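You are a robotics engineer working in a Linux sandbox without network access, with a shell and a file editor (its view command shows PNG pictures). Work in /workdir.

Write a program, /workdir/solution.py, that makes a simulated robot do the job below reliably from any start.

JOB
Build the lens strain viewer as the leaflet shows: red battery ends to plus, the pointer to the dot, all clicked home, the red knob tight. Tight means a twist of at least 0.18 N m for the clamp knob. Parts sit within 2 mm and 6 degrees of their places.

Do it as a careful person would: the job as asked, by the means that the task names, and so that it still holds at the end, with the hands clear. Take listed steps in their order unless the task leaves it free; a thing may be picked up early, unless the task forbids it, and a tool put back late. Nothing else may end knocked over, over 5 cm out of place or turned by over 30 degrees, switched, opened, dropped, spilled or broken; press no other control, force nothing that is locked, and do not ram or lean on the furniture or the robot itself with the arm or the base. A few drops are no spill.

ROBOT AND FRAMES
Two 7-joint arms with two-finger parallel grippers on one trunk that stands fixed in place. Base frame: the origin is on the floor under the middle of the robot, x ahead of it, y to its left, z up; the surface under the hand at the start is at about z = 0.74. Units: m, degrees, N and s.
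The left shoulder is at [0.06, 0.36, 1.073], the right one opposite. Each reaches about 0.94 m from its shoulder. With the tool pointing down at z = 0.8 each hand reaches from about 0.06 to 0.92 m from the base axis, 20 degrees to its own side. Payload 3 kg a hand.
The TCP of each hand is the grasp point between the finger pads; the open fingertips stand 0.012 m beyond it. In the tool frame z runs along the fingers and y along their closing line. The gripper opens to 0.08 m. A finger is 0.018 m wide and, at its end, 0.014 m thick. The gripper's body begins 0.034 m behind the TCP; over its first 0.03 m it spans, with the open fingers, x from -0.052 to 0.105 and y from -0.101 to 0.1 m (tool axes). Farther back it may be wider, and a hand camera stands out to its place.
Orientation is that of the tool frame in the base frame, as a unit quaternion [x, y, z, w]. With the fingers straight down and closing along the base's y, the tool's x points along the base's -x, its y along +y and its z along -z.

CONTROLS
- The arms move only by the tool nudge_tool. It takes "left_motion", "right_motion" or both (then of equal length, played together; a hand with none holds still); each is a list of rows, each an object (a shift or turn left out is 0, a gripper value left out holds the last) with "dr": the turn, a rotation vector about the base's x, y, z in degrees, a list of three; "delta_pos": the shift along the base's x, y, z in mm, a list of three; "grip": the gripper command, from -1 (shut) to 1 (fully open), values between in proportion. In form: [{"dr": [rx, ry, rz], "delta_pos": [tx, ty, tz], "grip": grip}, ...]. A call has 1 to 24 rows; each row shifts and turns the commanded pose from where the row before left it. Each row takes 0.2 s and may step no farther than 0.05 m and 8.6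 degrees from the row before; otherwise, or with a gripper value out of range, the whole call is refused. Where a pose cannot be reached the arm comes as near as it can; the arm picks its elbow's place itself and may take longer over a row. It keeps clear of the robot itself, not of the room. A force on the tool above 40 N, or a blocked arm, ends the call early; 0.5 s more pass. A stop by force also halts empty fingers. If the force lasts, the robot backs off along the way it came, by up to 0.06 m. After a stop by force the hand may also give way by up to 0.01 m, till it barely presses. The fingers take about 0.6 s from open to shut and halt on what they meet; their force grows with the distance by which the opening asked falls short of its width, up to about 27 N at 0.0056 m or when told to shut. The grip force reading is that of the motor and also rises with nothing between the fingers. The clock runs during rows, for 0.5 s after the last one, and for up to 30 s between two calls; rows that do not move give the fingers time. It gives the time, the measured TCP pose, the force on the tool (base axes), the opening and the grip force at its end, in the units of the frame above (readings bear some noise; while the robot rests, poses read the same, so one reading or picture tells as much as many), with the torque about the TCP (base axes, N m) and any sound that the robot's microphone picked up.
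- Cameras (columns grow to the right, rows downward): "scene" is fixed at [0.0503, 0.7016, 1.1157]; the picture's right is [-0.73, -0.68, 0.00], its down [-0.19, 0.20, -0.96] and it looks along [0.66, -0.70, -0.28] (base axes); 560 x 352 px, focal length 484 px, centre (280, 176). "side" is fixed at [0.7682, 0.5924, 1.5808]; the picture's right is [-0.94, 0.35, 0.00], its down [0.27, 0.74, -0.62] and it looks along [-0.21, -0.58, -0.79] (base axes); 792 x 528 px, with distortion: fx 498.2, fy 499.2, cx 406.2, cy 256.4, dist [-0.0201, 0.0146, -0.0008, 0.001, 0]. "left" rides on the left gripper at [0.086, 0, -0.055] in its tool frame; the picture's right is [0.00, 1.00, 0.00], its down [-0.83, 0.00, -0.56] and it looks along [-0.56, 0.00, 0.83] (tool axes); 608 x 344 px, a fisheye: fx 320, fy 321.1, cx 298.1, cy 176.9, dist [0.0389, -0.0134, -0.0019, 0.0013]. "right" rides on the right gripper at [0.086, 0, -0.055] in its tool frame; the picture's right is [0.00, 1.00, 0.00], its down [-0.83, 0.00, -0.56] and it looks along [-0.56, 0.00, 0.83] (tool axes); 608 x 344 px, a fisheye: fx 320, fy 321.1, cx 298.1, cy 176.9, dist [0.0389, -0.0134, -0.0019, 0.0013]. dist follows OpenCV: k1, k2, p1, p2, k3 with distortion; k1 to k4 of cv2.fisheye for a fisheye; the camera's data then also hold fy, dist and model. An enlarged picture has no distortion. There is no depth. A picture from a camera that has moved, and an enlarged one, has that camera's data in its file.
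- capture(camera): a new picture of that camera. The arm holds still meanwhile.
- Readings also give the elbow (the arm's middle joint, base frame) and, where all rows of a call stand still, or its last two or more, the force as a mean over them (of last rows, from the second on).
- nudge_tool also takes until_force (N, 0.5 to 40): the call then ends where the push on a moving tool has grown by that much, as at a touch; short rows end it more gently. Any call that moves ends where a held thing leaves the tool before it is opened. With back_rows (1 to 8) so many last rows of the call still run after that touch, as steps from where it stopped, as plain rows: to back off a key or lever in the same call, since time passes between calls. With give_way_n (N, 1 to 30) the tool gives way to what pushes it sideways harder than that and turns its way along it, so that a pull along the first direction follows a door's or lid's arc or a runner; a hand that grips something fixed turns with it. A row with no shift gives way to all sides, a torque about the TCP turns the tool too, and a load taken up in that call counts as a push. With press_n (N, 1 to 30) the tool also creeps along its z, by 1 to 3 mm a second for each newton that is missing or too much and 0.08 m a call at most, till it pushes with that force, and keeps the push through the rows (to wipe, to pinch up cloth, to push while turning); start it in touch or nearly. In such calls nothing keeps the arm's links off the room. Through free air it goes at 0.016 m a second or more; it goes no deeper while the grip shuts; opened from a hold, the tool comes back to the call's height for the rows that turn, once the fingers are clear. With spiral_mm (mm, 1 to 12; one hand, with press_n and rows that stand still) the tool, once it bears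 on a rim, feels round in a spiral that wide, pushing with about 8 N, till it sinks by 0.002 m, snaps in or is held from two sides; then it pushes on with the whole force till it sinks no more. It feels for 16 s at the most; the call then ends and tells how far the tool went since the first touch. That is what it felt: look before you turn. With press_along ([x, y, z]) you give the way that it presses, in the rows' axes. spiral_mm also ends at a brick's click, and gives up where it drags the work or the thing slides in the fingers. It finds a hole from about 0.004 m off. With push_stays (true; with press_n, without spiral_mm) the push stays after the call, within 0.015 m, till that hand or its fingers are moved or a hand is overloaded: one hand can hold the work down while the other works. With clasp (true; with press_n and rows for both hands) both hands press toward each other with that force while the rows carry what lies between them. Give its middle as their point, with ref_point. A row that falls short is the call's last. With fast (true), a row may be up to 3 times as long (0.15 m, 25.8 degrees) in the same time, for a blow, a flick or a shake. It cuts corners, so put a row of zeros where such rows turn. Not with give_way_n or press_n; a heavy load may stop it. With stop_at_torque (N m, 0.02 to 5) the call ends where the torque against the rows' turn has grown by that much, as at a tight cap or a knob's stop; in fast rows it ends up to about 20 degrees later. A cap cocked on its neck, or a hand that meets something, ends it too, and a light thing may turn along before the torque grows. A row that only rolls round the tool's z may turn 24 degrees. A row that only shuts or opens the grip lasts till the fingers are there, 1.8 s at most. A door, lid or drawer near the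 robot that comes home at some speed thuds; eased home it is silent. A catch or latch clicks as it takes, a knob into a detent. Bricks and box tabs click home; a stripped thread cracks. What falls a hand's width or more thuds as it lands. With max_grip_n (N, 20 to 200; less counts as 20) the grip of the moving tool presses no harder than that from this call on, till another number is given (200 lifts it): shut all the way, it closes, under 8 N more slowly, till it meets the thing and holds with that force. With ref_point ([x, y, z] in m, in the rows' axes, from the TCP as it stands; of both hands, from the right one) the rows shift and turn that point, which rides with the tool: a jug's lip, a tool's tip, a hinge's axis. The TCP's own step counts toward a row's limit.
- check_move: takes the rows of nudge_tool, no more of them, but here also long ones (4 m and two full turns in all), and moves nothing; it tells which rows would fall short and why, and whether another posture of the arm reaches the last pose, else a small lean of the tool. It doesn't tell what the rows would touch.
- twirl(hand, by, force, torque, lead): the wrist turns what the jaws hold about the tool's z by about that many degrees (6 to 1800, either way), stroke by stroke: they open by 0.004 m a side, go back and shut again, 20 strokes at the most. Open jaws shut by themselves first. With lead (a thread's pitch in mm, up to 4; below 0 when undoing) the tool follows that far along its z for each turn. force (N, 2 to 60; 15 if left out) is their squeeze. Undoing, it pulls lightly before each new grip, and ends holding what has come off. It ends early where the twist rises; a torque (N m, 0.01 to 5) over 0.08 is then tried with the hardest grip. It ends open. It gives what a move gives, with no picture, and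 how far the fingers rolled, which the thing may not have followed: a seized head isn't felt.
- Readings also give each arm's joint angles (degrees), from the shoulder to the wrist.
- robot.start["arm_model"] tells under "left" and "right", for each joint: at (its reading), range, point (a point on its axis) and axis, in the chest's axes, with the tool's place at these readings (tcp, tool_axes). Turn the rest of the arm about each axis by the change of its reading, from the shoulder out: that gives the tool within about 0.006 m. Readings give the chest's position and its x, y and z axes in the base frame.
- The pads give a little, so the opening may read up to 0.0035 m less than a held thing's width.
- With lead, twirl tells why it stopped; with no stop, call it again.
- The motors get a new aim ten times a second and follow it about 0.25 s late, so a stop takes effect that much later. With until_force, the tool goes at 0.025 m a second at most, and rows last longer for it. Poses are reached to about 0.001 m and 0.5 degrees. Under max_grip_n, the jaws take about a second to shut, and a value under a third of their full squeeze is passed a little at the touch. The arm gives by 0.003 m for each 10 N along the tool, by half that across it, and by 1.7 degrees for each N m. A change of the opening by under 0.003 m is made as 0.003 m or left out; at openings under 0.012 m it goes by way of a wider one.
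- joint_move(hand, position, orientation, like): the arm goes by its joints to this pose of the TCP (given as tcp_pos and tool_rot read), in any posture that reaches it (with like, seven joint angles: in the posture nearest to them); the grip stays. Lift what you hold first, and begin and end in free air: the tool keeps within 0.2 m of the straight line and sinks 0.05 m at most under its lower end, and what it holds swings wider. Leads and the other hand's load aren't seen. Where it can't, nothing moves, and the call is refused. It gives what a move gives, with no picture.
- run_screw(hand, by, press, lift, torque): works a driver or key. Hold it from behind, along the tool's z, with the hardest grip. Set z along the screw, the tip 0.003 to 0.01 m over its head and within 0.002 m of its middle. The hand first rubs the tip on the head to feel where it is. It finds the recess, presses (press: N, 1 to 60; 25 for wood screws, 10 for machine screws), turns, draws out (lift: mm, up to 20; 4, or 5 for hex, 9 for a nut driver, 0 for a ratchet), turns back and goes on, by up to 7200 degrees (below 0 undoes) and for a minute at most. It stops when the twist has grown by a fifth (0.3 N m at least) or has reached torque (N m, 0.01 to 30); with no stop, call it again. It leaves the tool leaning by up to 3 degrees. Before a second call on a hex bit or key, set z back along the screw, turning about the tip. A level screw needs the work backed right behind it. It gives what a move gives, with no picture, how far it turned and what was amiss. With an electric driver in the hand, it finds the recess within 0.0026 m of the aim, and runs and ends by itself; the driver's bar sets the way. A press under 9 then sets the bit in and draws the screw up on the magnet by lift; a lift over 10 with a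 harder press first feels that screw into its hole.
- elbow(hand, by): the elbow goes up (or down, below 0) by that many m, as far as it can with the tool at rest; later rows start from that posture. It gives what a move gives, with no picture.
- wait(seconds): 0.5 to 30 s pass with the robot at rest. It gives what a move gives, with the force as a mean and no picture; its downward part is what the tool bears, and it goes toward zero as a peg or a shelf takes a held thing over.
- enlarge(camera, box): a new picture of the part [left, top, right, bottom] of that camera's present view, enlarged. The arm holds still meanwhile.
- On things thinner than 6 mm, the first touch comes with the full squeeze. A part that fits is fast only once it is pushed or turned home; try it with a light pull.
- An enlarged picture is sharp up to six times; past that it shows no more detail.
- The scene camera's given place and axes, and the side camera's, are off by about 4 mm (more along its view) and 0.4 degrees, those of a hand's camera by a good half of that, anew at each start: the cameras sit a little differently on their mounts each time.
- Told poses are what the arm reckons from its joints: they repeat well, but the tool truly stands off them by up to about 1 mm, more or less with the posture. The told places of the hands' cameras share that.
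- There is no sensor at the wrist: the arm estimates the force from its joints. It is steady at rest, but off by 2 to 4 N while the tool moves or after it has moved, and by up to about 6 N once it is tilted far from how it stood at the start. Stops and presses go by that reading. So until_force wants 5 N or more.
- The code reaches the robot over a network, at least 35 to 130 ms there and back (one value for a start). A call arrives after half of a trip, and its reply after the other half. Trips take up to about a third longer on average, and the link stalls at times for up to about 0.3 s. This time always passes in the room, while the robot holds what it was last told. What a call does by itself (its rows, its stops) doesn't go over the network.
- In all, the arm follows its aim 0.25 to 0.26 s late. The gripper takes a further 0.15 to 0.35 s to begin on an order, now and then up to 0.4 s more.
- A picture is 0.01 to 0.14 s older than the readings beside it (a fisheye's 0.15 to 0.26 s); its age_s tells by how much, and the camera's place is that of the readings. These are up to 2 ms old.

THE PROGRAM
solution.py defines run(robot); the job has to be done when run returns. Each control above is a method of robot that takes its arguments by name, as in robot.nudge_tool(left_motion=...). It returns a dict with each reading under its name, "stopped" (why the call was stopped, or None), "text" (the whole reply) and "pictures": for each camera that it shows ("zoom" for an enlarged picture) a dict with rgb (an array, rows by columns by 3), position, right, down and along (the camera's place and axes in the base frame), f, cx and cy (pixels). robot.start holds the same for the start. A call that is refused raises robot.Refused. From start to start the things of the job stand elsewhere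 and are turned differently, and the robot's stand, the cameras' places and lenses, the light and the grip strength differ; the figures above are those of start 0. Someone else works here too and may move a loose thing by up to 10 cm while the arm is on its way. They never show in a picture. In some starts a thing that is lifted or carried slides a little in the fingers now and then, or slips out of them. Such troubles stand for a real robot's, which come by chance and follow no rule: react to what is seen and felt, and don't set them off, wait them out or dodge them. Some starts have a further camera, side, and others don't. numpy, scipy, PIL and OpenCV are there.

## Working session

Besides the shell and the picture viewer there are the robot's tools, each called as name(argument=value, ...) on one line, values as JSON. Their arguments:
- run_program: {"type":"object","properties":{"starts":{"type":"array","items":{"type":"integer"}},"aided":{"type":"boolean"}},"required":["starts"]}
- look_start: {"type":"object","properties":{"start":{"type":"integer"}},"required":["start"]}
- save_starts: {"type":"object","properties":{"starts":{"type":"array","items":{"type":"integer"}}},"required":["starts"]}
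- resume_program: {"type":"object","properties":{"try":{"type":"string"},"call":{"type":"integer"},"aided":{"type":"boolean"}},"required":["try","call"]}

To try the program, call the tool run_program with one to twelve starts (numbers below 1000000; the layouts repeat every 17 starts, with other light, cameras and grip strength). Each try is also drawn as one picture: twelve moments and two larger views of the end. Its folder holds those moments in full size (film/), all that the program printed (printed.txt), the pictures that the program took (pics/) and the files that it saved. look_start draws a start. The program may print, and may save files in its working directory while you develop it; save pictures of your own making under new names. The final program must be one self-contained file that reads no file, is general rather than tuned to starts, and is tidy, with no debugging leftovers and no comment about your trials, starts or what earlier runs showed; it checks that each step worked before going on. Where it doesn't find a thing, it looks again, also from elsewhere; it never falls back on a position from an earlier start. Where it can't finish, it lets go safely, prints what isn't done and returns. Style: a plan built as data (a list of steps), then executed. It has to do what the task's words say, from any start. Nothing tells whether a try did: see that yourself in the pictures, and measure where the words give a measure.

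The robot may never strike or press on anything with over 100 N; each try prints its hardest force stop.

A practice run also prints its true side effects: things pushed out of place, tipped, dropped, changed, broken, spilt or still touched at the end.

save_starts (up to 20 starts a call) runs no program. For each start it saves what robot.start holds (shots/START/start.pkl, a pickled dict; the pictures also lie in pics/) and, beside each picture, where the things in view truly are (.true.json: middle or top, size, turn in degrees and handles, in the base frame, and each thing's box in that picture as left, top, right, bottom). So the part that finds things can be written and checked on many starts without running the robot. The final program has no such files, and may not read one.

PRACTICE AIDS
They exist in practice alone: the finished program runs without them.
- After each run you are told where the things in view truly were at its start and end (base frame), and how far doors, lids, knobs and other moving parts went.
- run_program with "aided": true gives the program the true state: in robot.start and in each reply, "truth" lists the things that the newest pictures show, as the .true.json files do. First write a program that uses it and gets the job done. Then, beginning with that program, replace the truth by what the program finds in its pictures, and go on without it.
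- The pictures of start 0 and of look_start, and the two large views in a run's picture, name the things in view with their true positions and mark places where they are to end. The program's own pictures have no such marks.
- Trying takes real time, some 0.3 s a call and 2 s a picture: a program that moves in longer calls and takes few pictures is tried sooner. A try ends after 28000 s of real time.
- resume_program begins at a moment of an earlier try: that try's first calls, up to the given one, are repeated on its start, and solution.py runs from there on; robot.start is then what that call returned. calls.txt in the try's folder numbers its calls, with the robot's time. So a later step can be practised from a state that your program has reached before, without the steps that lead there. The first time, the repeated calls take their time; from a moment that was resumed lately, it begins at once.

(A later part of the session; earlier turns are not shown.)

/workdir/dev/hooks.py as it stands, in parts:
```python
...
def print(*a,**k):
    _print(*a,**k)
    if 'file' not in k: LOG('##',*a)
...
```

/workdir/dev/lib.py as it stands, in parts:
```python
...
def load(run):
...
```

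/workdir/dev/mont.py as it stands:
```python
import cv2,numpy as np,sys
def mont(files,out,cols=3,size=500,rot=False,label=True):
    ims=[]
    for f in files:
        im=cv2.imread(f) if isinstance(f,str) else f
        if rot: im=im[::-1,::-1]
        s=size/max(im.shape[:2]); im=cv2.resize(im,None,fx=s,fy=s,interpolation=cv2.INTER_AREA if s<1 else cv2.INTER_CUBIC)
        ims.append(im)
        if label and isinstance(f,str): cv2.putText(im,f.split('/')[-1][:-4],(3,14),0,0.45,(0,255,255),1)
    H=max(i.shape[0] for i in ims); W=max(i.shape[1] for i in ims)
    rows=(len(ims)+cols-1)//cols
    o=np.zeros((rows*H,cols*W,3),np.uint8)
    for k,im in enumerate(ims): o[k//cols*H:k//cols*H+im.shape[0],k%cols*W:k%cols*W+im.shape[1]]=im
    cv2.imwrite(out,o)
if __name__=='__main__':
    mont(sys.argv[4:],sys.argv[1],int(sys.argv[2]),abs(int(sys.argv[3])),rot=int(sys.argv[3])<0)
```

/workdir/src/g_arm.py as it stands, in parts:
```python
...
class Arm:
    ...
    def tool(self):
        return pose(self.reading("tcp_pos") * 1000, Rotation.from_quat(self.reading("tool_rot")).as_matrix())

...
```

View /workdir/pics/a.png

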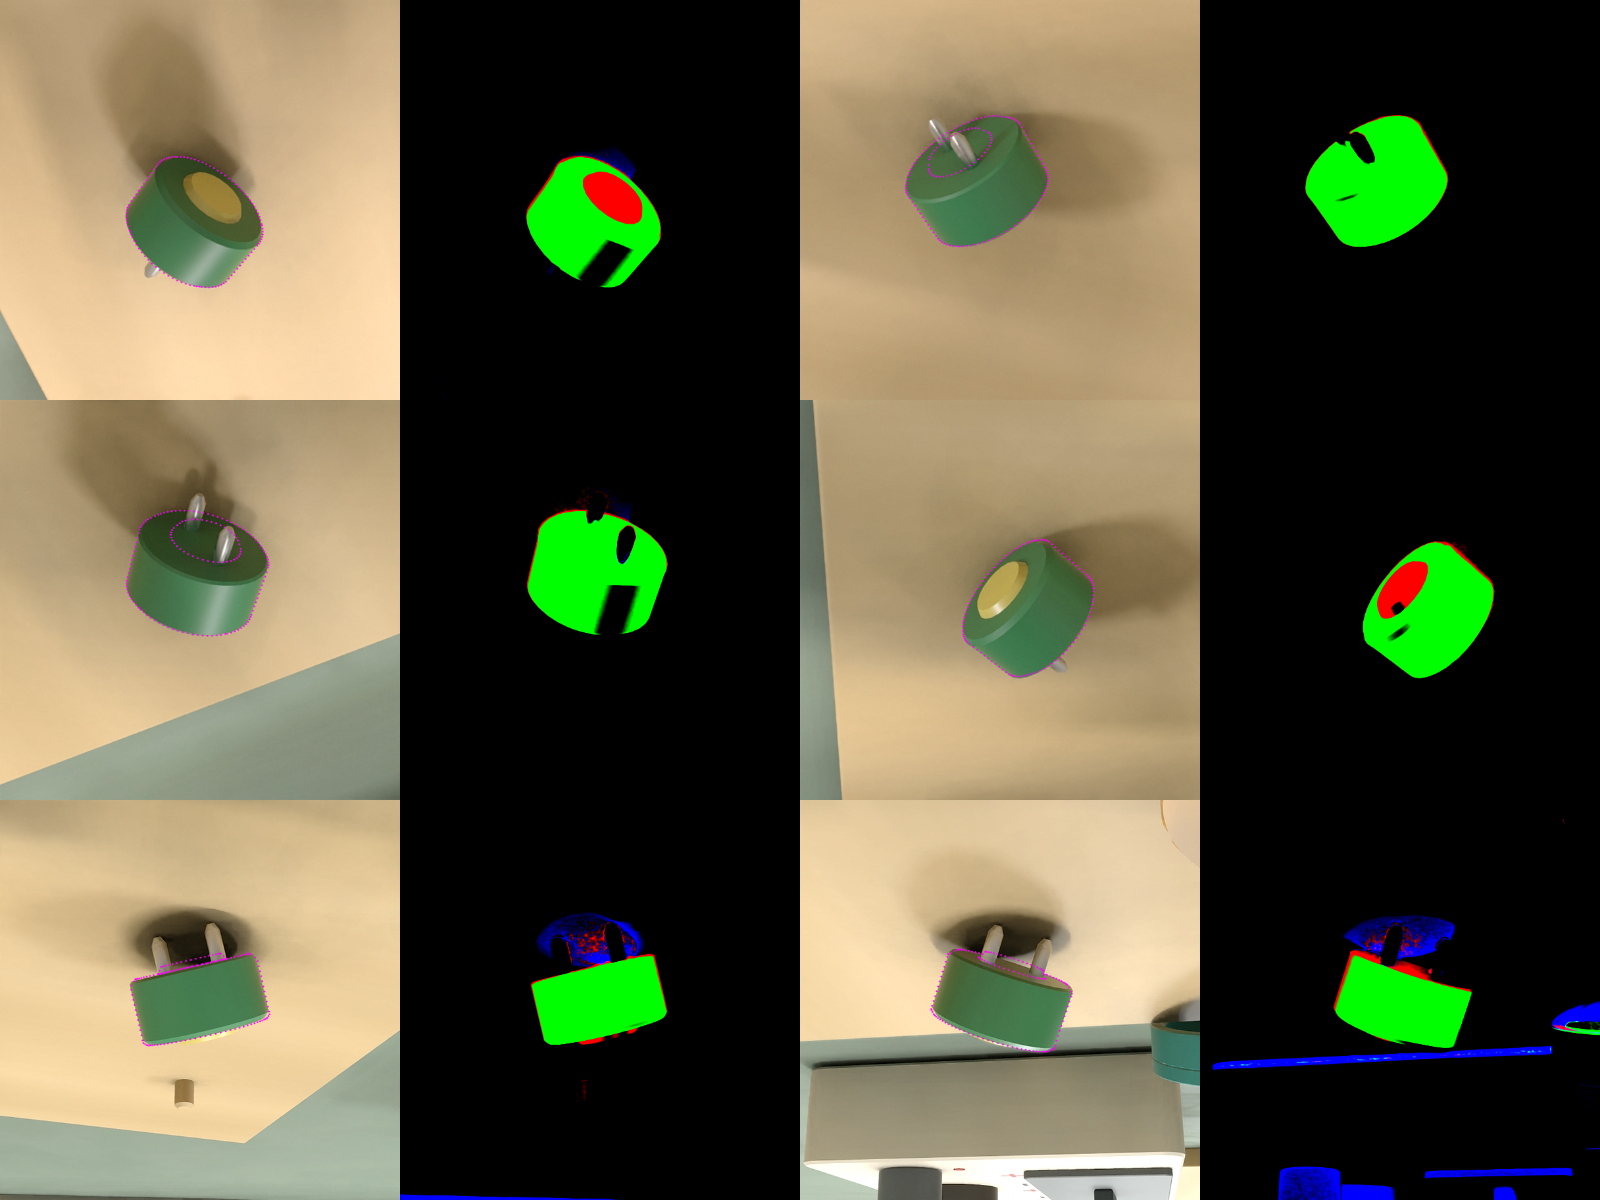

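```bash
cd /workdir && for d in runs/03[3-5]*; do awk -v d=$d '/=====/{p=$4" "$5} /lower|push|confirmed/{ if (p ~ /battery/) print substr(d,6), p, $0}' $d/log.txt; done | sed 's/  */ /g' | cut -c1-170
```

```text
033_start51 battery 1 [90 144] lower True height 3.6 off [-0. 0.2] [-0.2 -0.5 -0.6]
033_start51 battery 1 [95 150] push True steps 4 moved [-0.6 0. -2.1] max [ 3.6 -1.6 5.1]
033_start51 battery 1 [99 155] confirmed at [642. -23. 765.] tilt 90 yaw -0 | err [ 0.7 -0.4 -1.5] true tilt 9 yaw -90
033_start51 battery 2 [130 191] lower False height 10.2 off [ 0.3 -0.2] [ 2.1 0.2 -1. ]
033_start51 battery 2 [141 204] lower True height 3.5 off [0.2 0.9] [ 1.4 -0.3 1.8]
033_start51 battery 2 [149 214] push True steps 7 moved [-0.1 0.4 -3. ] max [ 3.9 -2.2 17.1]
033_start51 battery 2 [153 218] confirmed at [641. 34. 765.] tilt 90 yaw -178 | err [ 0.3 -0. -0.6] true tilt 172 yaw -91
033_start52 battery 1 [82 148] lower False height 9.9 off [ 0.3 -0. ] [0.4 0.5 0.3]
033_start52 battery 1 [96 167] lower True height 3.1 off [-4.3 -4.5] [1.3 0.6 0.6]
033_start52 battery 1 [108 183] push True steps 11 moved [ 0.1 1.1 -10. ] max [ 8.3 -1.4 25.4]
033_start53 battery 1 [113 191] lower True height 5.6 off [0.6 1.1] [2.2 1.8 1.5]
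033_start53 battery 1 [119 198] push True steps 5 moved [-1. -0.2 -4.5] max [ 6.5 3.6 10.9]
033_start53 battery 1 [123 203] confirmed at [591. 26. 765.] tilt 90 yaw 0 | err [ 0.4 -1.2 -0.6] true tilt 28 yaw -90
033_start53 battery 2 [195 295] lower False height 10.1 off [0.1 0.7] [1.2 0.1 2.1]
033_start53 battery 2 [205 313] lower True height 2.6 off [-2.3 0.8] [0.7 0.9 2.8]
033_start53 battery 2 [212 322] push True steps 6 moved [ 0.1 0.1 -2.7] max [ 3.6 -1.3 15.7]
033_start53 battery 2 [216 326] confirmed at [591. 83. 765.] tilt 90 yaw -180 | err [ 1.2 -0.3 -0.6] true tilt 9 yaw -90
033_start54 battery 1 [132 231] lower True height 7.1 off [0.1 0.3] [ 1. 0.5 -0.6]
033_start54 battery 1 [139 239] push True steps 6 moved [-0.2 -0.1 -6.4] max [ 3.2 -5.1 10.5]
033_start54 battery 1 [143 244] confirmed at [492. 26. 766.] tilt 90 yaw 0 | err [ 0.1 0.3 -0.4] true tilt 135 yaw -90
033_start65 battery 1 [85 138] lower False height 15.4 off [ 0.6 -0.5] [ 0.2 -0.6 2.3]
033_start65 battery 1 [99 152] lower True height 5.9 off [0.1 1.6] [-0.1 -2. 0.4]
033_start65 battery 1 [109 165] push True steps 9 moved [-0.2 0.1 -6.6] max [ 3. -4.2 17.9]
033_start65 battery 1 [113 171] confirmed at [543. -73. 765.] tilt 90 yaw 0 | err [ 0.6 -0.3 -0.6] true tilt 2 yaw -91
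033_start65 battery 2 [148 217] lower True height 5.2 off [0.3 0. ] [ 1.2 -1.6 -1.1]
033_start65 battery 2 [155 226] push True steps 6 moved [-0.7 0.2 -4.5] max [ 2.9 -3.3 9.5]
033_start65 battery 2 [159 231] confirmed at [542. -16. 765.] tilt 90 yaw -180 | err [ 1.4 -0.4 -0.5] true tilt 9 yaw -90
034_start72 battery 1 [86 152] lower True height 6.2 off [0.5 1. ] [ 1.6 -0.1 -0.3]
034_start72 battery 1 [93 161] push True steps 6 moved [-0.6 -0.2 -4.9] max [3.9 3.6 9.5]
034_start72 battery 1 [97 166] confirmed at [592. -74. 766.] tilt 90 yaw 180 | err [-0.4 0.4 -0.4] true tilt 1 yaw -90
034_start72 battery 2 [126 212] lower False height 10.2 off [ 0. -0.1] [ 0.9 1. -0.5]
034_start72 battery 2 [140 229] lower True height 4.3 off [ 0.3 -0.1] [ 0.3 -1. 1.2]
034_start72 battery 2 [148 240] push True steps 7 moved [-0.4 0.2 -4.5] max [ 3.1 -2. 15.2]
034_start72 battery 2 [152 246] confirmed at [592. -17. 766.] tilt 90 yaw 180 | err [-0.4 0.4 -1.4] true tilt 9 yaw -91
034_start73 battery 1 [89 149] lower True height 4.9 off [ 0.2 -0.1] [-1.6 0.6 0.4]
034_start73 battery 1 [94 155] push True steps 4 moved [-0.7 0.4 -3.8] max [1.9 1.1 5.9]
034_start73 battery 1 [98 159] confirmed at [542. 26. 766.] tilt 90 yaw 0 | err [-0.2 0.1 -1.4] true tilt 28 yaw -89
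034_start73 battery 2 [152 238] lower False height 10.4 off [-0. -0.4] [-1.1 0.4 3.1]
034_start73 battery 2 [165 253] lower True height 4.1 off [-0.5 0.5] [-0.2 0. 0.3]
034_start73 battery 2 [172 262] push True steps 6 moved [-0.1 -0.1 -2.9] max [-2.4 1.5 14.4]
034_start73 battery 2 [176 266] confirmed at [542. 83. 766.] tilt 90 yaw -179 | err [ 0.7 0.4 -1.4] true tilt 133 yaw -90
034_start74 battery 1 [79 146] lower True height 5.6 off [ 0.2 -0.3] [ 0.7 -0.5 0. ]
034_start74 battery 1 [86 154] push True steps 6 moved [-0.2 -0.3 -4.3] max [ 3.7 -4.6 8.8]
034_start74 battery 1 [90 160] confirmed at [591. 26. 766.] tilt 90 yaw -180 | err [-0.7 -0.8 -0.4] true tilt 2 yaw -90
034_start74 battery 2 [123 199] lower False height 10.3 off [ 0. -0.1] [-0.4 -0.5 1.1]
034_start74 battery 2 [132 215] lower True height 3.9 off [-0.5 1.2] [ 0.5 0.1 -0.6]
034_start74 battery 2 [140 226] push True steps 7 moved [-0.8 -0.1 -4. ] max [ 3.1 -1.3 14.8]
034_start74 battery 2 [144 231] confirmed at [592. 83. 766.] tilt 90 yaw -180 | err [ 0.6 -0.7 -0.4] true tilt 8 yaw -89
034_start75 battery 1 [79 143] lower False height 15.5 off [ 0.1 -0.8] [ 1. -1. 1.4]
034_start75 battery 1 [90 154] lower True height 1.9 off [0.3 1.1] [ 1.3 -0.8 2.2]
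034_start75 battery 1 [90 154] push True steps -1 moved [0. 0. 0.] max [ 1.3 -0.8 2.2]
034_start75 battery 1 [94 159] confirmed at [543. -23. 766.] tilt 90 yaw 0 | err [ 0.9 0.7 -1.5] true tilt 1 yaw -90
034_start75 battery 2 [132 208] lower False height 10.1 off [ 1. -0.4] [ 0.4 -0.2 0.3]
034_start75 battery 2 [142 224] lower True height 5.4 off [-0.4 -1.2] [-3.5 -3. 1.9]
034_start75 battery 2 [151 236] push True steps 8 moved [-0.1 0.5 -5.3] max [ 4.1 -5.3 18.8]
034_start75 battery 2 [155 241] confirmed at [543. 34. 766.] tilt 90 yaw 1 | err [ 1.6 2.1 -0.5] true tilt 173 yaw -90
034_start76 battery 1 [84 144] lower True height 6.2 off [0.2 0.4] [ 0.6 0.2 -1.7]
034_start76 battery 1 [91 153] push True steps 6 moved [-0.4 0. -4.8] max [3.2 1.9 7.1]
034_start76 battery 1 [95 158] confirmed at [592. -24. 765.] tilt 90 yaw 0 | err [-0.1 0.4 -0.5] true tilt 4 yaw -90
034_start76 battery 2 [163 257] lower False height 9.7 off [ 0.6 -0.3] [ 0.8 -0.3 0.4]
034_start76 battery 2 [177 275] lower True height 6.2 off [-0.5 0.5] [-0.5 -0.2 1.4]
034_start76 battery 2 [186 287] push True steps 8 moved [-0.2 0.4 -5.8] max [ 3.4 -2.8 16.4]
034_start76 battery 2 [190 292] confirmed at [592. 33. 765.] tilt 90 yaw 0 | err [ 0.6 0.3 -0.5] true tilt 165 yaw -90
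035_start68 battery 1 [83 146] lower True height 6.5 off [0.2 0.6] [1. 3. 0.4]
035_start68 battery 1 [91 156] push True steps 7 moved [-0.2 -0.1 -5.4] max [ 4.7 4. 13.6]
035_start68 battery 1 [95 161] confirmed at [642. -24. 765.] tilt 90 yaw 0 | err [-0.3 -0. -0.7] true tilt 9 yaw -90
035_start68 battery 2 [125 199] lower False height 9.7 off [0.6 0.2] [-0.3 1.8 0.6]
035_start68 battery 2 [139 218] lower True height 2.8 off [0.2 0.8] [1.6 0.8 2. ]
035_start68 battery 2 [146 228] push True steps 6 moved [-0.1 0. -1.8] max [ 2.2 1.4 15.7]
035_start68 battery 2 [150 232] confirmed at [642. 33. 765.] tilt 90 yaw 0 | err [-0.5 -0.1 -1.6] true tilt 170 yaw -90
035_start71 battery 1 [152 284] lower True height 4.7 off [0.1 0.2] [ 0.7 -0.1 0.1]
035_start71 battery 1 [158 292] push True steps 5 moved [-0.2 0.1 -4.1] max [ 2.6 -5.5 11.5]
035_start71 battery 1 [162 296] confirmed at [492. 27. 765.] tilt 90 yaw -0 | err [-0.4 -0.5 -0.6] true tilt 81 yaw -90
035_start76 battery 1 [89 155] lower False height 7.8 off [0.1 0.6] [-0.1 2.2 0.2]
035_start76 battery 1 [106 186] lower True height 1.6 off [-2. -0.3] [3.4 5.1 7.9]
035_start76 battery 1 [121 207] push False steps 14 moved [ 0.1 -0.5 -9. ] max [ 3.4 5.1 33.5]
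035_start76 battery 1 [146 244] push False steps 16 moved [ -0.4 1.8 -15.9] max [ 3.7 6.2 24.5]
035_start76 battery 1 [256 428] lower True height 6.0 off [0.6 0.2] [-0.5 -0.5 0.2]
035_start76 battery 1 [262 436] push True steps 5 moved [-0.7 0.2 -4.1] max [ 2. -2.7 8.7]
035_start76 battery 1 [266 440] confirmed at [588. -27. 765.] tilt 90 yaw 0 | err [ 0.1 -0.2 -1.7] true tilt 171 yaw -90
035_start76 battery 2 [343 578] lower True height 6.1 off [0.1 0.4] [ 0.5 0.6 -1.1]
035_start76 battery 2 [359 601] push False steps 15 moved [-0.2 0.1 -9.6] max [ 4.6 -1.8 33. ]
035_start76 battery 2 [371 618] push True steps 4 moved [-0.4 0.6 -1.8] max [1.7 0.9 6.8]
035_start76 battery 2 [373 620] confirmed at [588. 30. 765.] tilt 90 yaw 0 | err [ 0.2 -0.1 -0.7] true tilt 135 yaw -90
035_start77 battery 1 [115 201] lower False height 15.6 off [ 0.2 -0.3] [-1.6 1.8 0.8]
035_start77 battery 1 [124 213] lower True height 7.0 off [-0.1 1.8] [-0.3 -0.9 -0.6]
035_start77 battery 1 [132 224] push True steps 7 moved [ 0. 0.1 -5.8] max [ 2.6 -1.9 9.4]
035_start77 battery 1 [136 229] confirmed at [542. -23. 765.] tilt 90 yaw 0 | err [-0.2 -0.4 -1.7] true tilt 9 yaw -90
035_start77 battery 2 [172 282] lower True height 5.7 off [0.2 0.3] [-0.4 1. -1.1]
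035_start77 battery 2 [178 290] push True steps 5 moved [-0.5 -0.2 -4.7] max [ 1.7 -3.5 9.6]
035_start77 battery 2 [182 295] confirmed at [542. 34. 765.] tilt 90 yaw -0 | err [-0.1 -0.4 -0.9] true tilt 8 yaw -90
035_start78 battery 1 [89 161] lower True height 4.8 off [0.1 0.3] [-0.9 0.9 -1.4]
035_start78 battery 1 [95 169] push True steps 5 moved [-0.6 0. -4.3] max [ 4.8 -3.6 7.4]
035_start78 battery 1 [99 173] confirmed at [ 492. -124. 766.] tilt 90 yaw 0 | err [-0.1 0.5 -0.2] true tilt 8 yaw -90
035_start78 battery 2 [128 215] lower False height 9.9 off [ 0. -0.4] [-0.6 0.3 -0.3]
035_start78 battery 2 [142 228] lower False height 8.6 off [0.2 0.4] [-1.6 0.9 0.5]
035_start78 battery 2 [152 241] lower False height 8.0 off [0.1 0.2] [ 0. 0.3 -0.4]
035_start78 battery 2 [161 260] lower True height 5.8 off [-1.8 0.8] [-2.9 -2.3 0.8]
035_start78 battery 2 [172 275] push True steps 10 moved [-0.1 0.2 -7.4] max [-4.7 -5.3 25.3]
035_start78 battery 2 [176 280] confirmed at [491. -67. 766.] tilt 90 yaw 0 | err [ 1.4 1.5 -0.4] true tilt 6 yaw -89
035_start79 battery 1 [80 148] lower True height 5.0 off [0.3 0.6] [ 1.3 -0.4 -0.2]
035_start79 battery 1 [86 156] push True steps 5 moved [-0.5 0.1 -4. ] max [ 4.8 -2.8 9.9]
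035_start79 battery 1 [90 160] confirmed at [592. -23. 766.] tilt 90 yaw -0 | err [-0.3 0.7 -0.4] true tilt 9 yaw -90
035_start79 battery 2 [122 203] lower False height 10.5 off [ 0.5 -0.2] [ 0.4 -1. -2.3]
035_start79 battery 2 [135 222] lower True height 3.1 off [-0.2 1.9] [1.2 0.3 0.4]
035_start79 battery 2 [142 232] push True steps 6 moved [-0.1 -0.1 -2. ] max [ 5. -1.9 13. ]
035_start79 battery 2 [146 236] confirmed at [592. 34. 765.] tilt 90 yaw -0 | err [-0.2 -0.3 -0.6] true tilt 11 yaw -91
035_start80 battery 1 [85 158] lower True height 5.8 off [0.5 0.4] [ 0. 1.2 -1.4]
035_start80 battery 1 [92 167] push True steps 6 moved [-0.6 -0.3 -5.1] max [ 2.4 -4.9 7.9]
035_start80 battery 1 [96 172] confirmed at [542. 27. 766.] tilt 90 yaw 0 | err [-0.2 -0.3 -0.4] true tilt 0 yaw -90
035_start80 battery 2 [160 277] lower False height 10.3 off [ 0.1 -0.2] [-2.3 1.3 -1.3]
035_start80 battery 2 [174 294] lower True height 3.5 off [0. 1.5] [-2.6 -1.5 -0.1]
035_start80 battery 2 [180 302] push True steps 5 moved [-0.3 0. -2.5] max [-2.9 -4.5 11.2]
035_start80 battery 2 [184 306] confirmed at [542. 84. 765.] tilt 90 yaw 0 | err [-0.2 0.6 -1.6] true tilt 100 yaw -90
035_start84 battery 1 [88 154] lower True height 5.5 off [0.2 0.5] [ 2.3 0.2 -0.1]
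035_start84 battery 1 [95 163] push True steps 6 moved [-0.6 0.1 -4.4] max [ 4.2 -4.7 12.1]
035_start84 battery 1 [99 167] confirmed at [591. -23. 766.] tilt 90 yaw 0 | err [ 0.1 0.5 -0.2] true tilt 3 yaw -90
035_start84 battery 2 [131 211] lower False height 9.7 off [-0.1 -0.9] [-0.4 -0.8 -0.6]
035_start84 battery 2 [141 224] lower True height 2.7 off [0.2 0.7] [1.3 0.8 2.3]
035_start84 battery 2 [148 233] push True steps 6 moved [ 0.1 0. -2.3] max [ 3.8 1.5 15.4]
035_start84 battery 2 [152 238] confirmed at [591. 33. 766.] tilt 90 yaw 0 | err [-1.3 0.3 -1.4] true tilt 9 yaw -90
```

```bash
cd /workdir && sed -n '/^\[7[0-9] /,/^\[16[0-9] /p;/^\[3[0-2][0-9] /,/^\[37[4-9] /p' runs/035_start76/log.txt | cut -c1-220 | head -80; sed -n '100,125p;340,373p' runs/035_start76/calls.txt | cut -c1-160
```

```text
[73 137]   picked gap 13.2/14.0
[78 143]     fit fit_housing #19 0.99 [-0.5 -0.9 -0.  -0.  -0.  -0. ]
[81 147]     fit fitted #20 0.99 [ 0.5 -0.   0.3 -0.   1.5 -0. ]
[82 147]     fit sight_support #21 0.89 [ 0.5  0.4 -0.1  0.   0.  -0. ]
[89 155]   lower False height 7.8 off [0.1 0.6] [-0.1  2.2  0.2]
[91 157]     fit sight_support #22 0.90 [-0.3  0.2  0.2  0.   0.   0. ]
[94 159]     fit fitted #23 0.76 [ 0.5 -0.  -0.3  0.  -8.9  0.2]
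[97 161]     fit fitted #24 0.86 [-0.2 -0.1  0.2 -0.  -0.7 -0. ]
[98 161]     fit sight_support #25 0.90 [-0.1 -0.2 -0.3  0.   0.   0. ]
[106 186]     ! nudge_tool ['the left tool went since the first touch: [-0.0025, -0.0004, -0.0052]']
[106 186]   lower True height 1.6 off [-2.  -0.3] [3.4 5.1 7.9]
[121 207]   push False steps 14 moved [ 0.1 -0.5 -9. ] max [ 3.4  5.1 33.5]
[122 207]     fit fitted #26 0.37 [-0.2 -0.  -0.4 -0.  -0.7 -0. ]
[123 211]     ! nudge_tool ['stopped in row 1 (left hand): the force on the tool passed its limit at 40 N (the readings are from after the stop); the commanded pose is now the measured one']
[146 244]   push False steps 16 moved [ -0.4   1.8 -15.9] max [ 3.7  6.2 24.5]
[147 246] ## battery 1: pressed in fully, but no click was heard
[148 246]     fit sits #27 0.25 [-0.3 -0.4  0.5 -0.  -0.  -0.8]
[155 254]     fit fit_housing #28,29 0.90 [-3.4 -3.6  0.  -0.   0.  -0.1]
[155 254]     fit sits #28,29 0.31 [ 0.7  0.4  1.2  0.3 -0.  -0. ]
[155 254] ## battery 1: it does not sit in its seat
[156 256] ===== battery 1 real 429
[165 271]   inspect battery 1 None 1s MISSING
[304 496]   spot column [20] #57.. 0s at [649. 182. 821.] tilt 0 yaw 1 | err [ 0.2 -0.3 -0.1] true tilt 0 yaw -90
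[304 496]   spot filter arm [20] #57.. 4s at [653. 304. 769.] tilt 0 yaw -89 | err [ 0.  -0.5 -1.5] true tilt 0 yaw -90
[304 496]   spot cover [20] #57.. 2s at [563. 311. 759.] tilt 1 yaw 90 | err [ 0.2 -0.4 -1.9] true tilt 0 yaw -90
[304 496]   spot battery 2 [20] #57.. 14s at [592. 154. 758.] tilt 91 yaw -158 | err [ 0.3  0.4 -1.4] true tilt 135 yaw -91
[304 496]   spot eyepiece [20] #57.. 18s at [ 594. -370.  765.] tilt 0 yaw 69 | err [ 0.  -0.4 -1.3] true tilt 0 yaw 168
[304 496]   spot teal ring [20] #57.. 8s at [ 678. -386.  758.] tilt 2 yaw 180 | err [ 0.1 -0.3  0.1] true tilt 0 yaw 148
[304 496]   spot yellow ring [20] #57.. 6s at [ 496. -342.  761.] tilt 2 yaw 0 | err [ 0.2 -0.6 -0. ] true tilt 0 yaw 0
[304 496]   spot diffuser cup [20] #57.. 2s at [ 500. -228.  766.] tilt 1 yaw -3 | err [ 0.1 -0.7  0.2] true tilt 0 yaw -151
[304 496]   spot clamp knob [20] #57.. 6s at [ 602. -265.  758.] tilt 1 yaw 120 | err [ 0.1  0.3 -1.3] true tilt 0 yaw -118
[304 496]   spot lamp [20] #57.. 2s at [ 772. -209.  750.] tilt 175 yaw -179 | err [-0.4  0.1 -1. ] true tilt 180 yaw -159
[304 496]   spot dimmer knob [20] #57.. 5s at [ 668. -253.  759.] tilt 1 yaw 0 | err [-0.2 -0.2 -0.6] true tilt 0 yaw -24
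[312 539]   inspect battery 2 #69,70 1s at [592. 154. 759.] tilt 89 yaw 161 | err [ 0.5  0.2 -0.2] true tilt 135 yaw -91
[312 539]   choose Building left 0s price 17 play 18 tilt 5>6 goal [588.  30. 766.] tilt 90
[318 551]     fit pick #71 1.00 [-0.2  0.3  0.  -0.3  0.   0.2]
[318 551]     fit pick #71,69,70 0.93 [-0.2  0.1  0.2  0.9 -0.   0.4]
[327 562]   picked gap 13.9/14.0
[332 566]     fit fit_housing #72 0.87 [ 0.  -0.6 -0.   0.   0.   0. ]
[335 570]     fit fitted #73 0.99 [ 0.5  0.  -0.3  0.  -1.1 -0.1]
[336 570]     fit sight_support #74 0.77 [ 0.   0.2 -0.2 -0.   0.  -0. ]
[343 578]   lower True height 6.1 off [0.1 0.4] [ 0.5  0.6 -1.1]
[359 601]   push False steps 15 moved [-0.2  0.1 -9.6] max [ 4.6 -1.8 33. ]
[360 601]     fit fitted #75 0.70 [-0.4 -0.  -0.8 -0.  -1.2  0. ]
[370 617]     ! nudge_tool ['heard: snap']
[371 618]   push True steps 4 moved [-0.4  0.6 -1.8] max [1.7 0.9 6.8]
[373 620]     fit sits #76 0.95 [-0.3  0.2  0.9  0.2  0.   0.4]
[373 620]   confirmed at [588.  30. 765.] tilt 90 yaw 0 | err [ 0.2 -0.1 -0.7] true tilt 135 yaw -90
[373 620] ## battery 2: built in
[373 620] ===== cover real 962
[380 630]   inspect cover #77,78 1s at [563. 311. 760.] tilt 0 yaw 90 | err [ 0.1 -0.3 -1.2] true tilt 0 yaw -90
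[380 630]   choose Building left 0s price 3 play 18 tilt 0>0 goal [588.   1. 775.] tilt 0
[384 636]     fit pick #79 0.98 [ 0.2 -0.  -0.  -0.1  0.  -0. ]
[384 636]     fit pick #79,77,78 0.84 [ 0.1 -0.   0.   0.   0.1 -0.1]
[388 643]   picked gap 7.3/8.0
[393 650]     fit fit_housing #80 0.64 [-0.7 -0.4  0.  -0.  -0.   0.2]
[396 654]     fit fitted #81 0.79 [ 0.  -0.   0.1 -0.1 -0.3 -0.1]
[397 654]     fit sight_support #82 0.64 [ 0.3  0.1 -0.1 -0.  -0.  -0. ]
[404 661]   lower True height 0.5 off [-0.1 -0.2] [ 0.7 -1.2  1.7]
[409 668]     ! nudge_tool ['heard: snap']
[410 669]   push True steps 5 moved [-0.2  0.  -1.3] max [ 2.4 -1.8 14.8]
[414 673]     fit sits #83 0.93 [-0.3  0.  -1.2  0.1  0.2  0.3]
[414 673]   confirmed at [588.   1. 783.] tilt 0 yaw 90 | err [-0.1 -1.   0.1] true tilt 0 yaw -90
[414 673] ## cover: built in
[414 673] ===== dimmer knob real 1013
[423 686]   inspect dimmer knob #84,85 1s at [ 668. -253.  760.] tilt 1 yaw -114 | err [-0.2 -0.3 -0.4] true tilt 0 yaw -24
[423 686]   choose Building right 0s price 2 play 18 tilt 1>0 goal [658. -65. 777.] tilt 0
[427 690]     fit pick #86 1.00 [ 0.1  0.2 -0.2  0.2  0.1 -0. ]
[427 690]     fit pick #86,84,85 0.99 [ 0.1  0.   0.   0.1  0.1 -0. ]
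[431 697]   picked gap 23.4/24.0
[435 701]     fit fit_housing #87 0.99 [ 0.1  0.6  0.   0.  -0.  -0.1]
[438 704]     fit fitted #88 1.00 [-0.1 -0.1  0.1 -0.  -0.5 -0. ]
[439 704]     fit sight_support #89 0.94 [ 0.1 -0.2  0.3 -0.   0.   0. ]
[446 712]   lower True height 1.0 off [-0.1 -0.1] [ 1.8 -1.8  0.5]
[454 722]     ! nudge_tool ['heard: snap']
[455 724]   push True steps 8 moved [-0.3  0.1 -1.5] max [ 4.4 -2.  20.4]
[459 728]     fit sits #90 1.00 [-0.4 -0.  -0.   0.  -0.1 -0. ]
[459 728]   confirmed at [658. -64. 786.] tilt 0 yaw -180 | err [ 0.3 -0.3 -0.3] true tilt 0 yaw -90
[459 728] ## dimmer knob: built in
[459 728] ===== lamp real 1073
100 163.5 s nudge_tool
101 164.2 s nudge_tool
102 165.0 s nudge_tool
103 165.8 s nudge_tool
104 166.6 s nudge_tool
105 169.1 s nudge_tool
106 186.2 s nudge_tool
107 187.2 s nudge_tool
108 188.8 s nudge_tool
109 190.2 s nudge_tool
110 191.5 s nudge_tool
111 192.9 s nudge_tool
112 194.3 s nudge_tool
113 195.7 s nudge_tool
114 197.0 s nudge_tool
115 198.4 s nudge_tool
116 199.8 s nudge_tool
117 201.1 s nudge_tool
118 202.5 s nudge_tool
119 203.9 s nudge_tool
120 205.2 s nudge_tool
121 207.2 s nudge_tool
122 207.3 s enlarge
123 210.8 s nudge_tool
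124 212.0 s nudge_tool
125 213.9 s nudge_tool
340 573.9 s nudge_tool
341 574.7 s nudge_tool
342 575.4 s nudge_tool
343 578.2 s nudge_tool
344 579.4 s nudge_tool
345 580.8 s nudge_tool
346 582.1 s nudge_tool
347 583.5 s nudge_tool
348 584.9 s nudge_tool
349 586.3 s nudge_tool
350 587.6 s nudge_tool
351 589.0 s nudge_tool
352 590.5 s nudge_tool
353 591.8 s nudge_tool
354 593.2 s nudge_tool
355 594.6 s nudge_tool
356 596.0 s nudge_tool
357 597.3 s nudge_tool
358 598.7 s nudge_tool
359 600.7 s nudge_tool
360 600.7 s enlarge
361 603.7 s nudge_tool
362 604.9 s nudge_tool
363 606.9 s nudge_tool
364 608.0 s nudge_tool
365 609.0 s nudge_tool
366 612.2 s nudge_tool
367 613.1 s nudge_tool
368 614.5 s nudge_tool
369 615.9 s nudge_tool
370 617.3 s nudge_tool
371 618.2 s nudge_tool
372 620.2 s nudge_tool
373 620.3 s enlarge
```

```bash
cd /workdir && sed -n '/^\[29[0-9] /,/^\[35[0-9] /p' runs/035_start84/log.txt | cut -c1-220 | head -30; grep -h "refused" runs/03*/log.txt | cut -c1-200 | sort | uniq -c; cat > dev/t.py <<'E'
from lib import *
V=load('035_start84')
for v in V[54:62]: print(v.index,v.call,v.tag,v.tool[:3,3],v.joints,v.tool[:3,2])
E
cd dev; python t.py
```

```text
[293 431]     fit fitted #55 0.95 [-0.4 -0.1  0.1  0.   0.6 -0. ]
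[306 446]   inspect lamp #56,57 2s at [ 656. -270.  761.] tilt 32 yaw 169 | err [-0.2  0.6 -0.6] true tilt 32 yaw 79
[306 446]   choose Building right 0s price 12 play 18 tilt 32>0 goal [659.   5. 786.] tilt 0
[313 456]     fit pick #58 1.00 [-0.1 -0.1 -0.5  0.5  0.4  0.2]
[313 456]     fit pick #58,56,57 0.99 [ 0.  -0.1  0.   0.2  0.2  0.1]
[321 466]   picked gap 24.6/26.0
[323 467] ## lamp: joint_move was refused: it found no way there; nothing moved
[329 475]     fit fitted #59 1.00 [-0.9 -0.1 -0.1 -0.1 -0.  -0. ]
[335 484] ===== lamp real 614
[345 497]   inspect lamp #60,61 1s at [ 601. -210.  767.] tilt 148 yaw -135 | err [2.8 2.7 4.7] true tilt 32 yaw -44
[345 497]   choose Moving right 1s price 75 play 18 tilt 16>42 goal [ 641. -244.  765.] tilt 90
[349 502]     fit pick #62 0.93 [ 0.4  0.  -0.1 -0.7  0.2  0.2]
[349 502]     fit pick #62,60,61 0.83 [ 0.6  0.2 -0.1 -0.2 -0.3  0.2]
[354 511]   picked gap 24.6/26.0
      1 [323 467] ## lamp: joint_move was refused: it found no way there; nothing moved
54 279 lamp:pick [ 665.7 -266.6  809.2] [ 17.3  60.7  -1.8  63.7 -19.9  99.3 -24. ] [-0.53 -0.52 -0.67]
55 293 lamp:sight_load [ 663.5 -271.5  790.6] [   5.5   55.6    2.1   72.8    2.6   87.4 -173.7] [-0.59  0.   -0.81]
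56 303 lamp:look_round [ 712.4 -291.3  829.3] [   0.4   61.1    2.6   57.1   10.7   95.5 -159.8] [-0.55  0.2  -0.81]
57 306 lamp:look_round [ 670.1 -326.6  829.7] [  -6.7   36.7    1.9  104.    40.9   57.6 -133.2] [-0.1   0.58 -0.81]
58 313 lamp:pick [ 650.8 -269.5  810.6] [  18.2   33.2  -16.1  117.1 -102.3    1.   -59.1] [ 0.52 -0.1  -0.85]
59 329 lamp:sight_load [ 603.5 -209.1  792.8] [ 20.1  42.4  -0.5  97.1 -13.6  70.6 -17.5] [-0.38 -0.38 -0.85]
60 341 lamp:look_round [ 555.8 -227.2  834.2] [  3.9  21.1  10.5 148.9   1.8 -17.6  -9.1] [ 0.44  0.16 -0.88]
61 345 lamp:look_round [ 590.7 -266.6  826.9] [   0.    23.6    4.2  128.5   64.3   37.2 -132.1] [ 0.1   0.58 -0.81]
```

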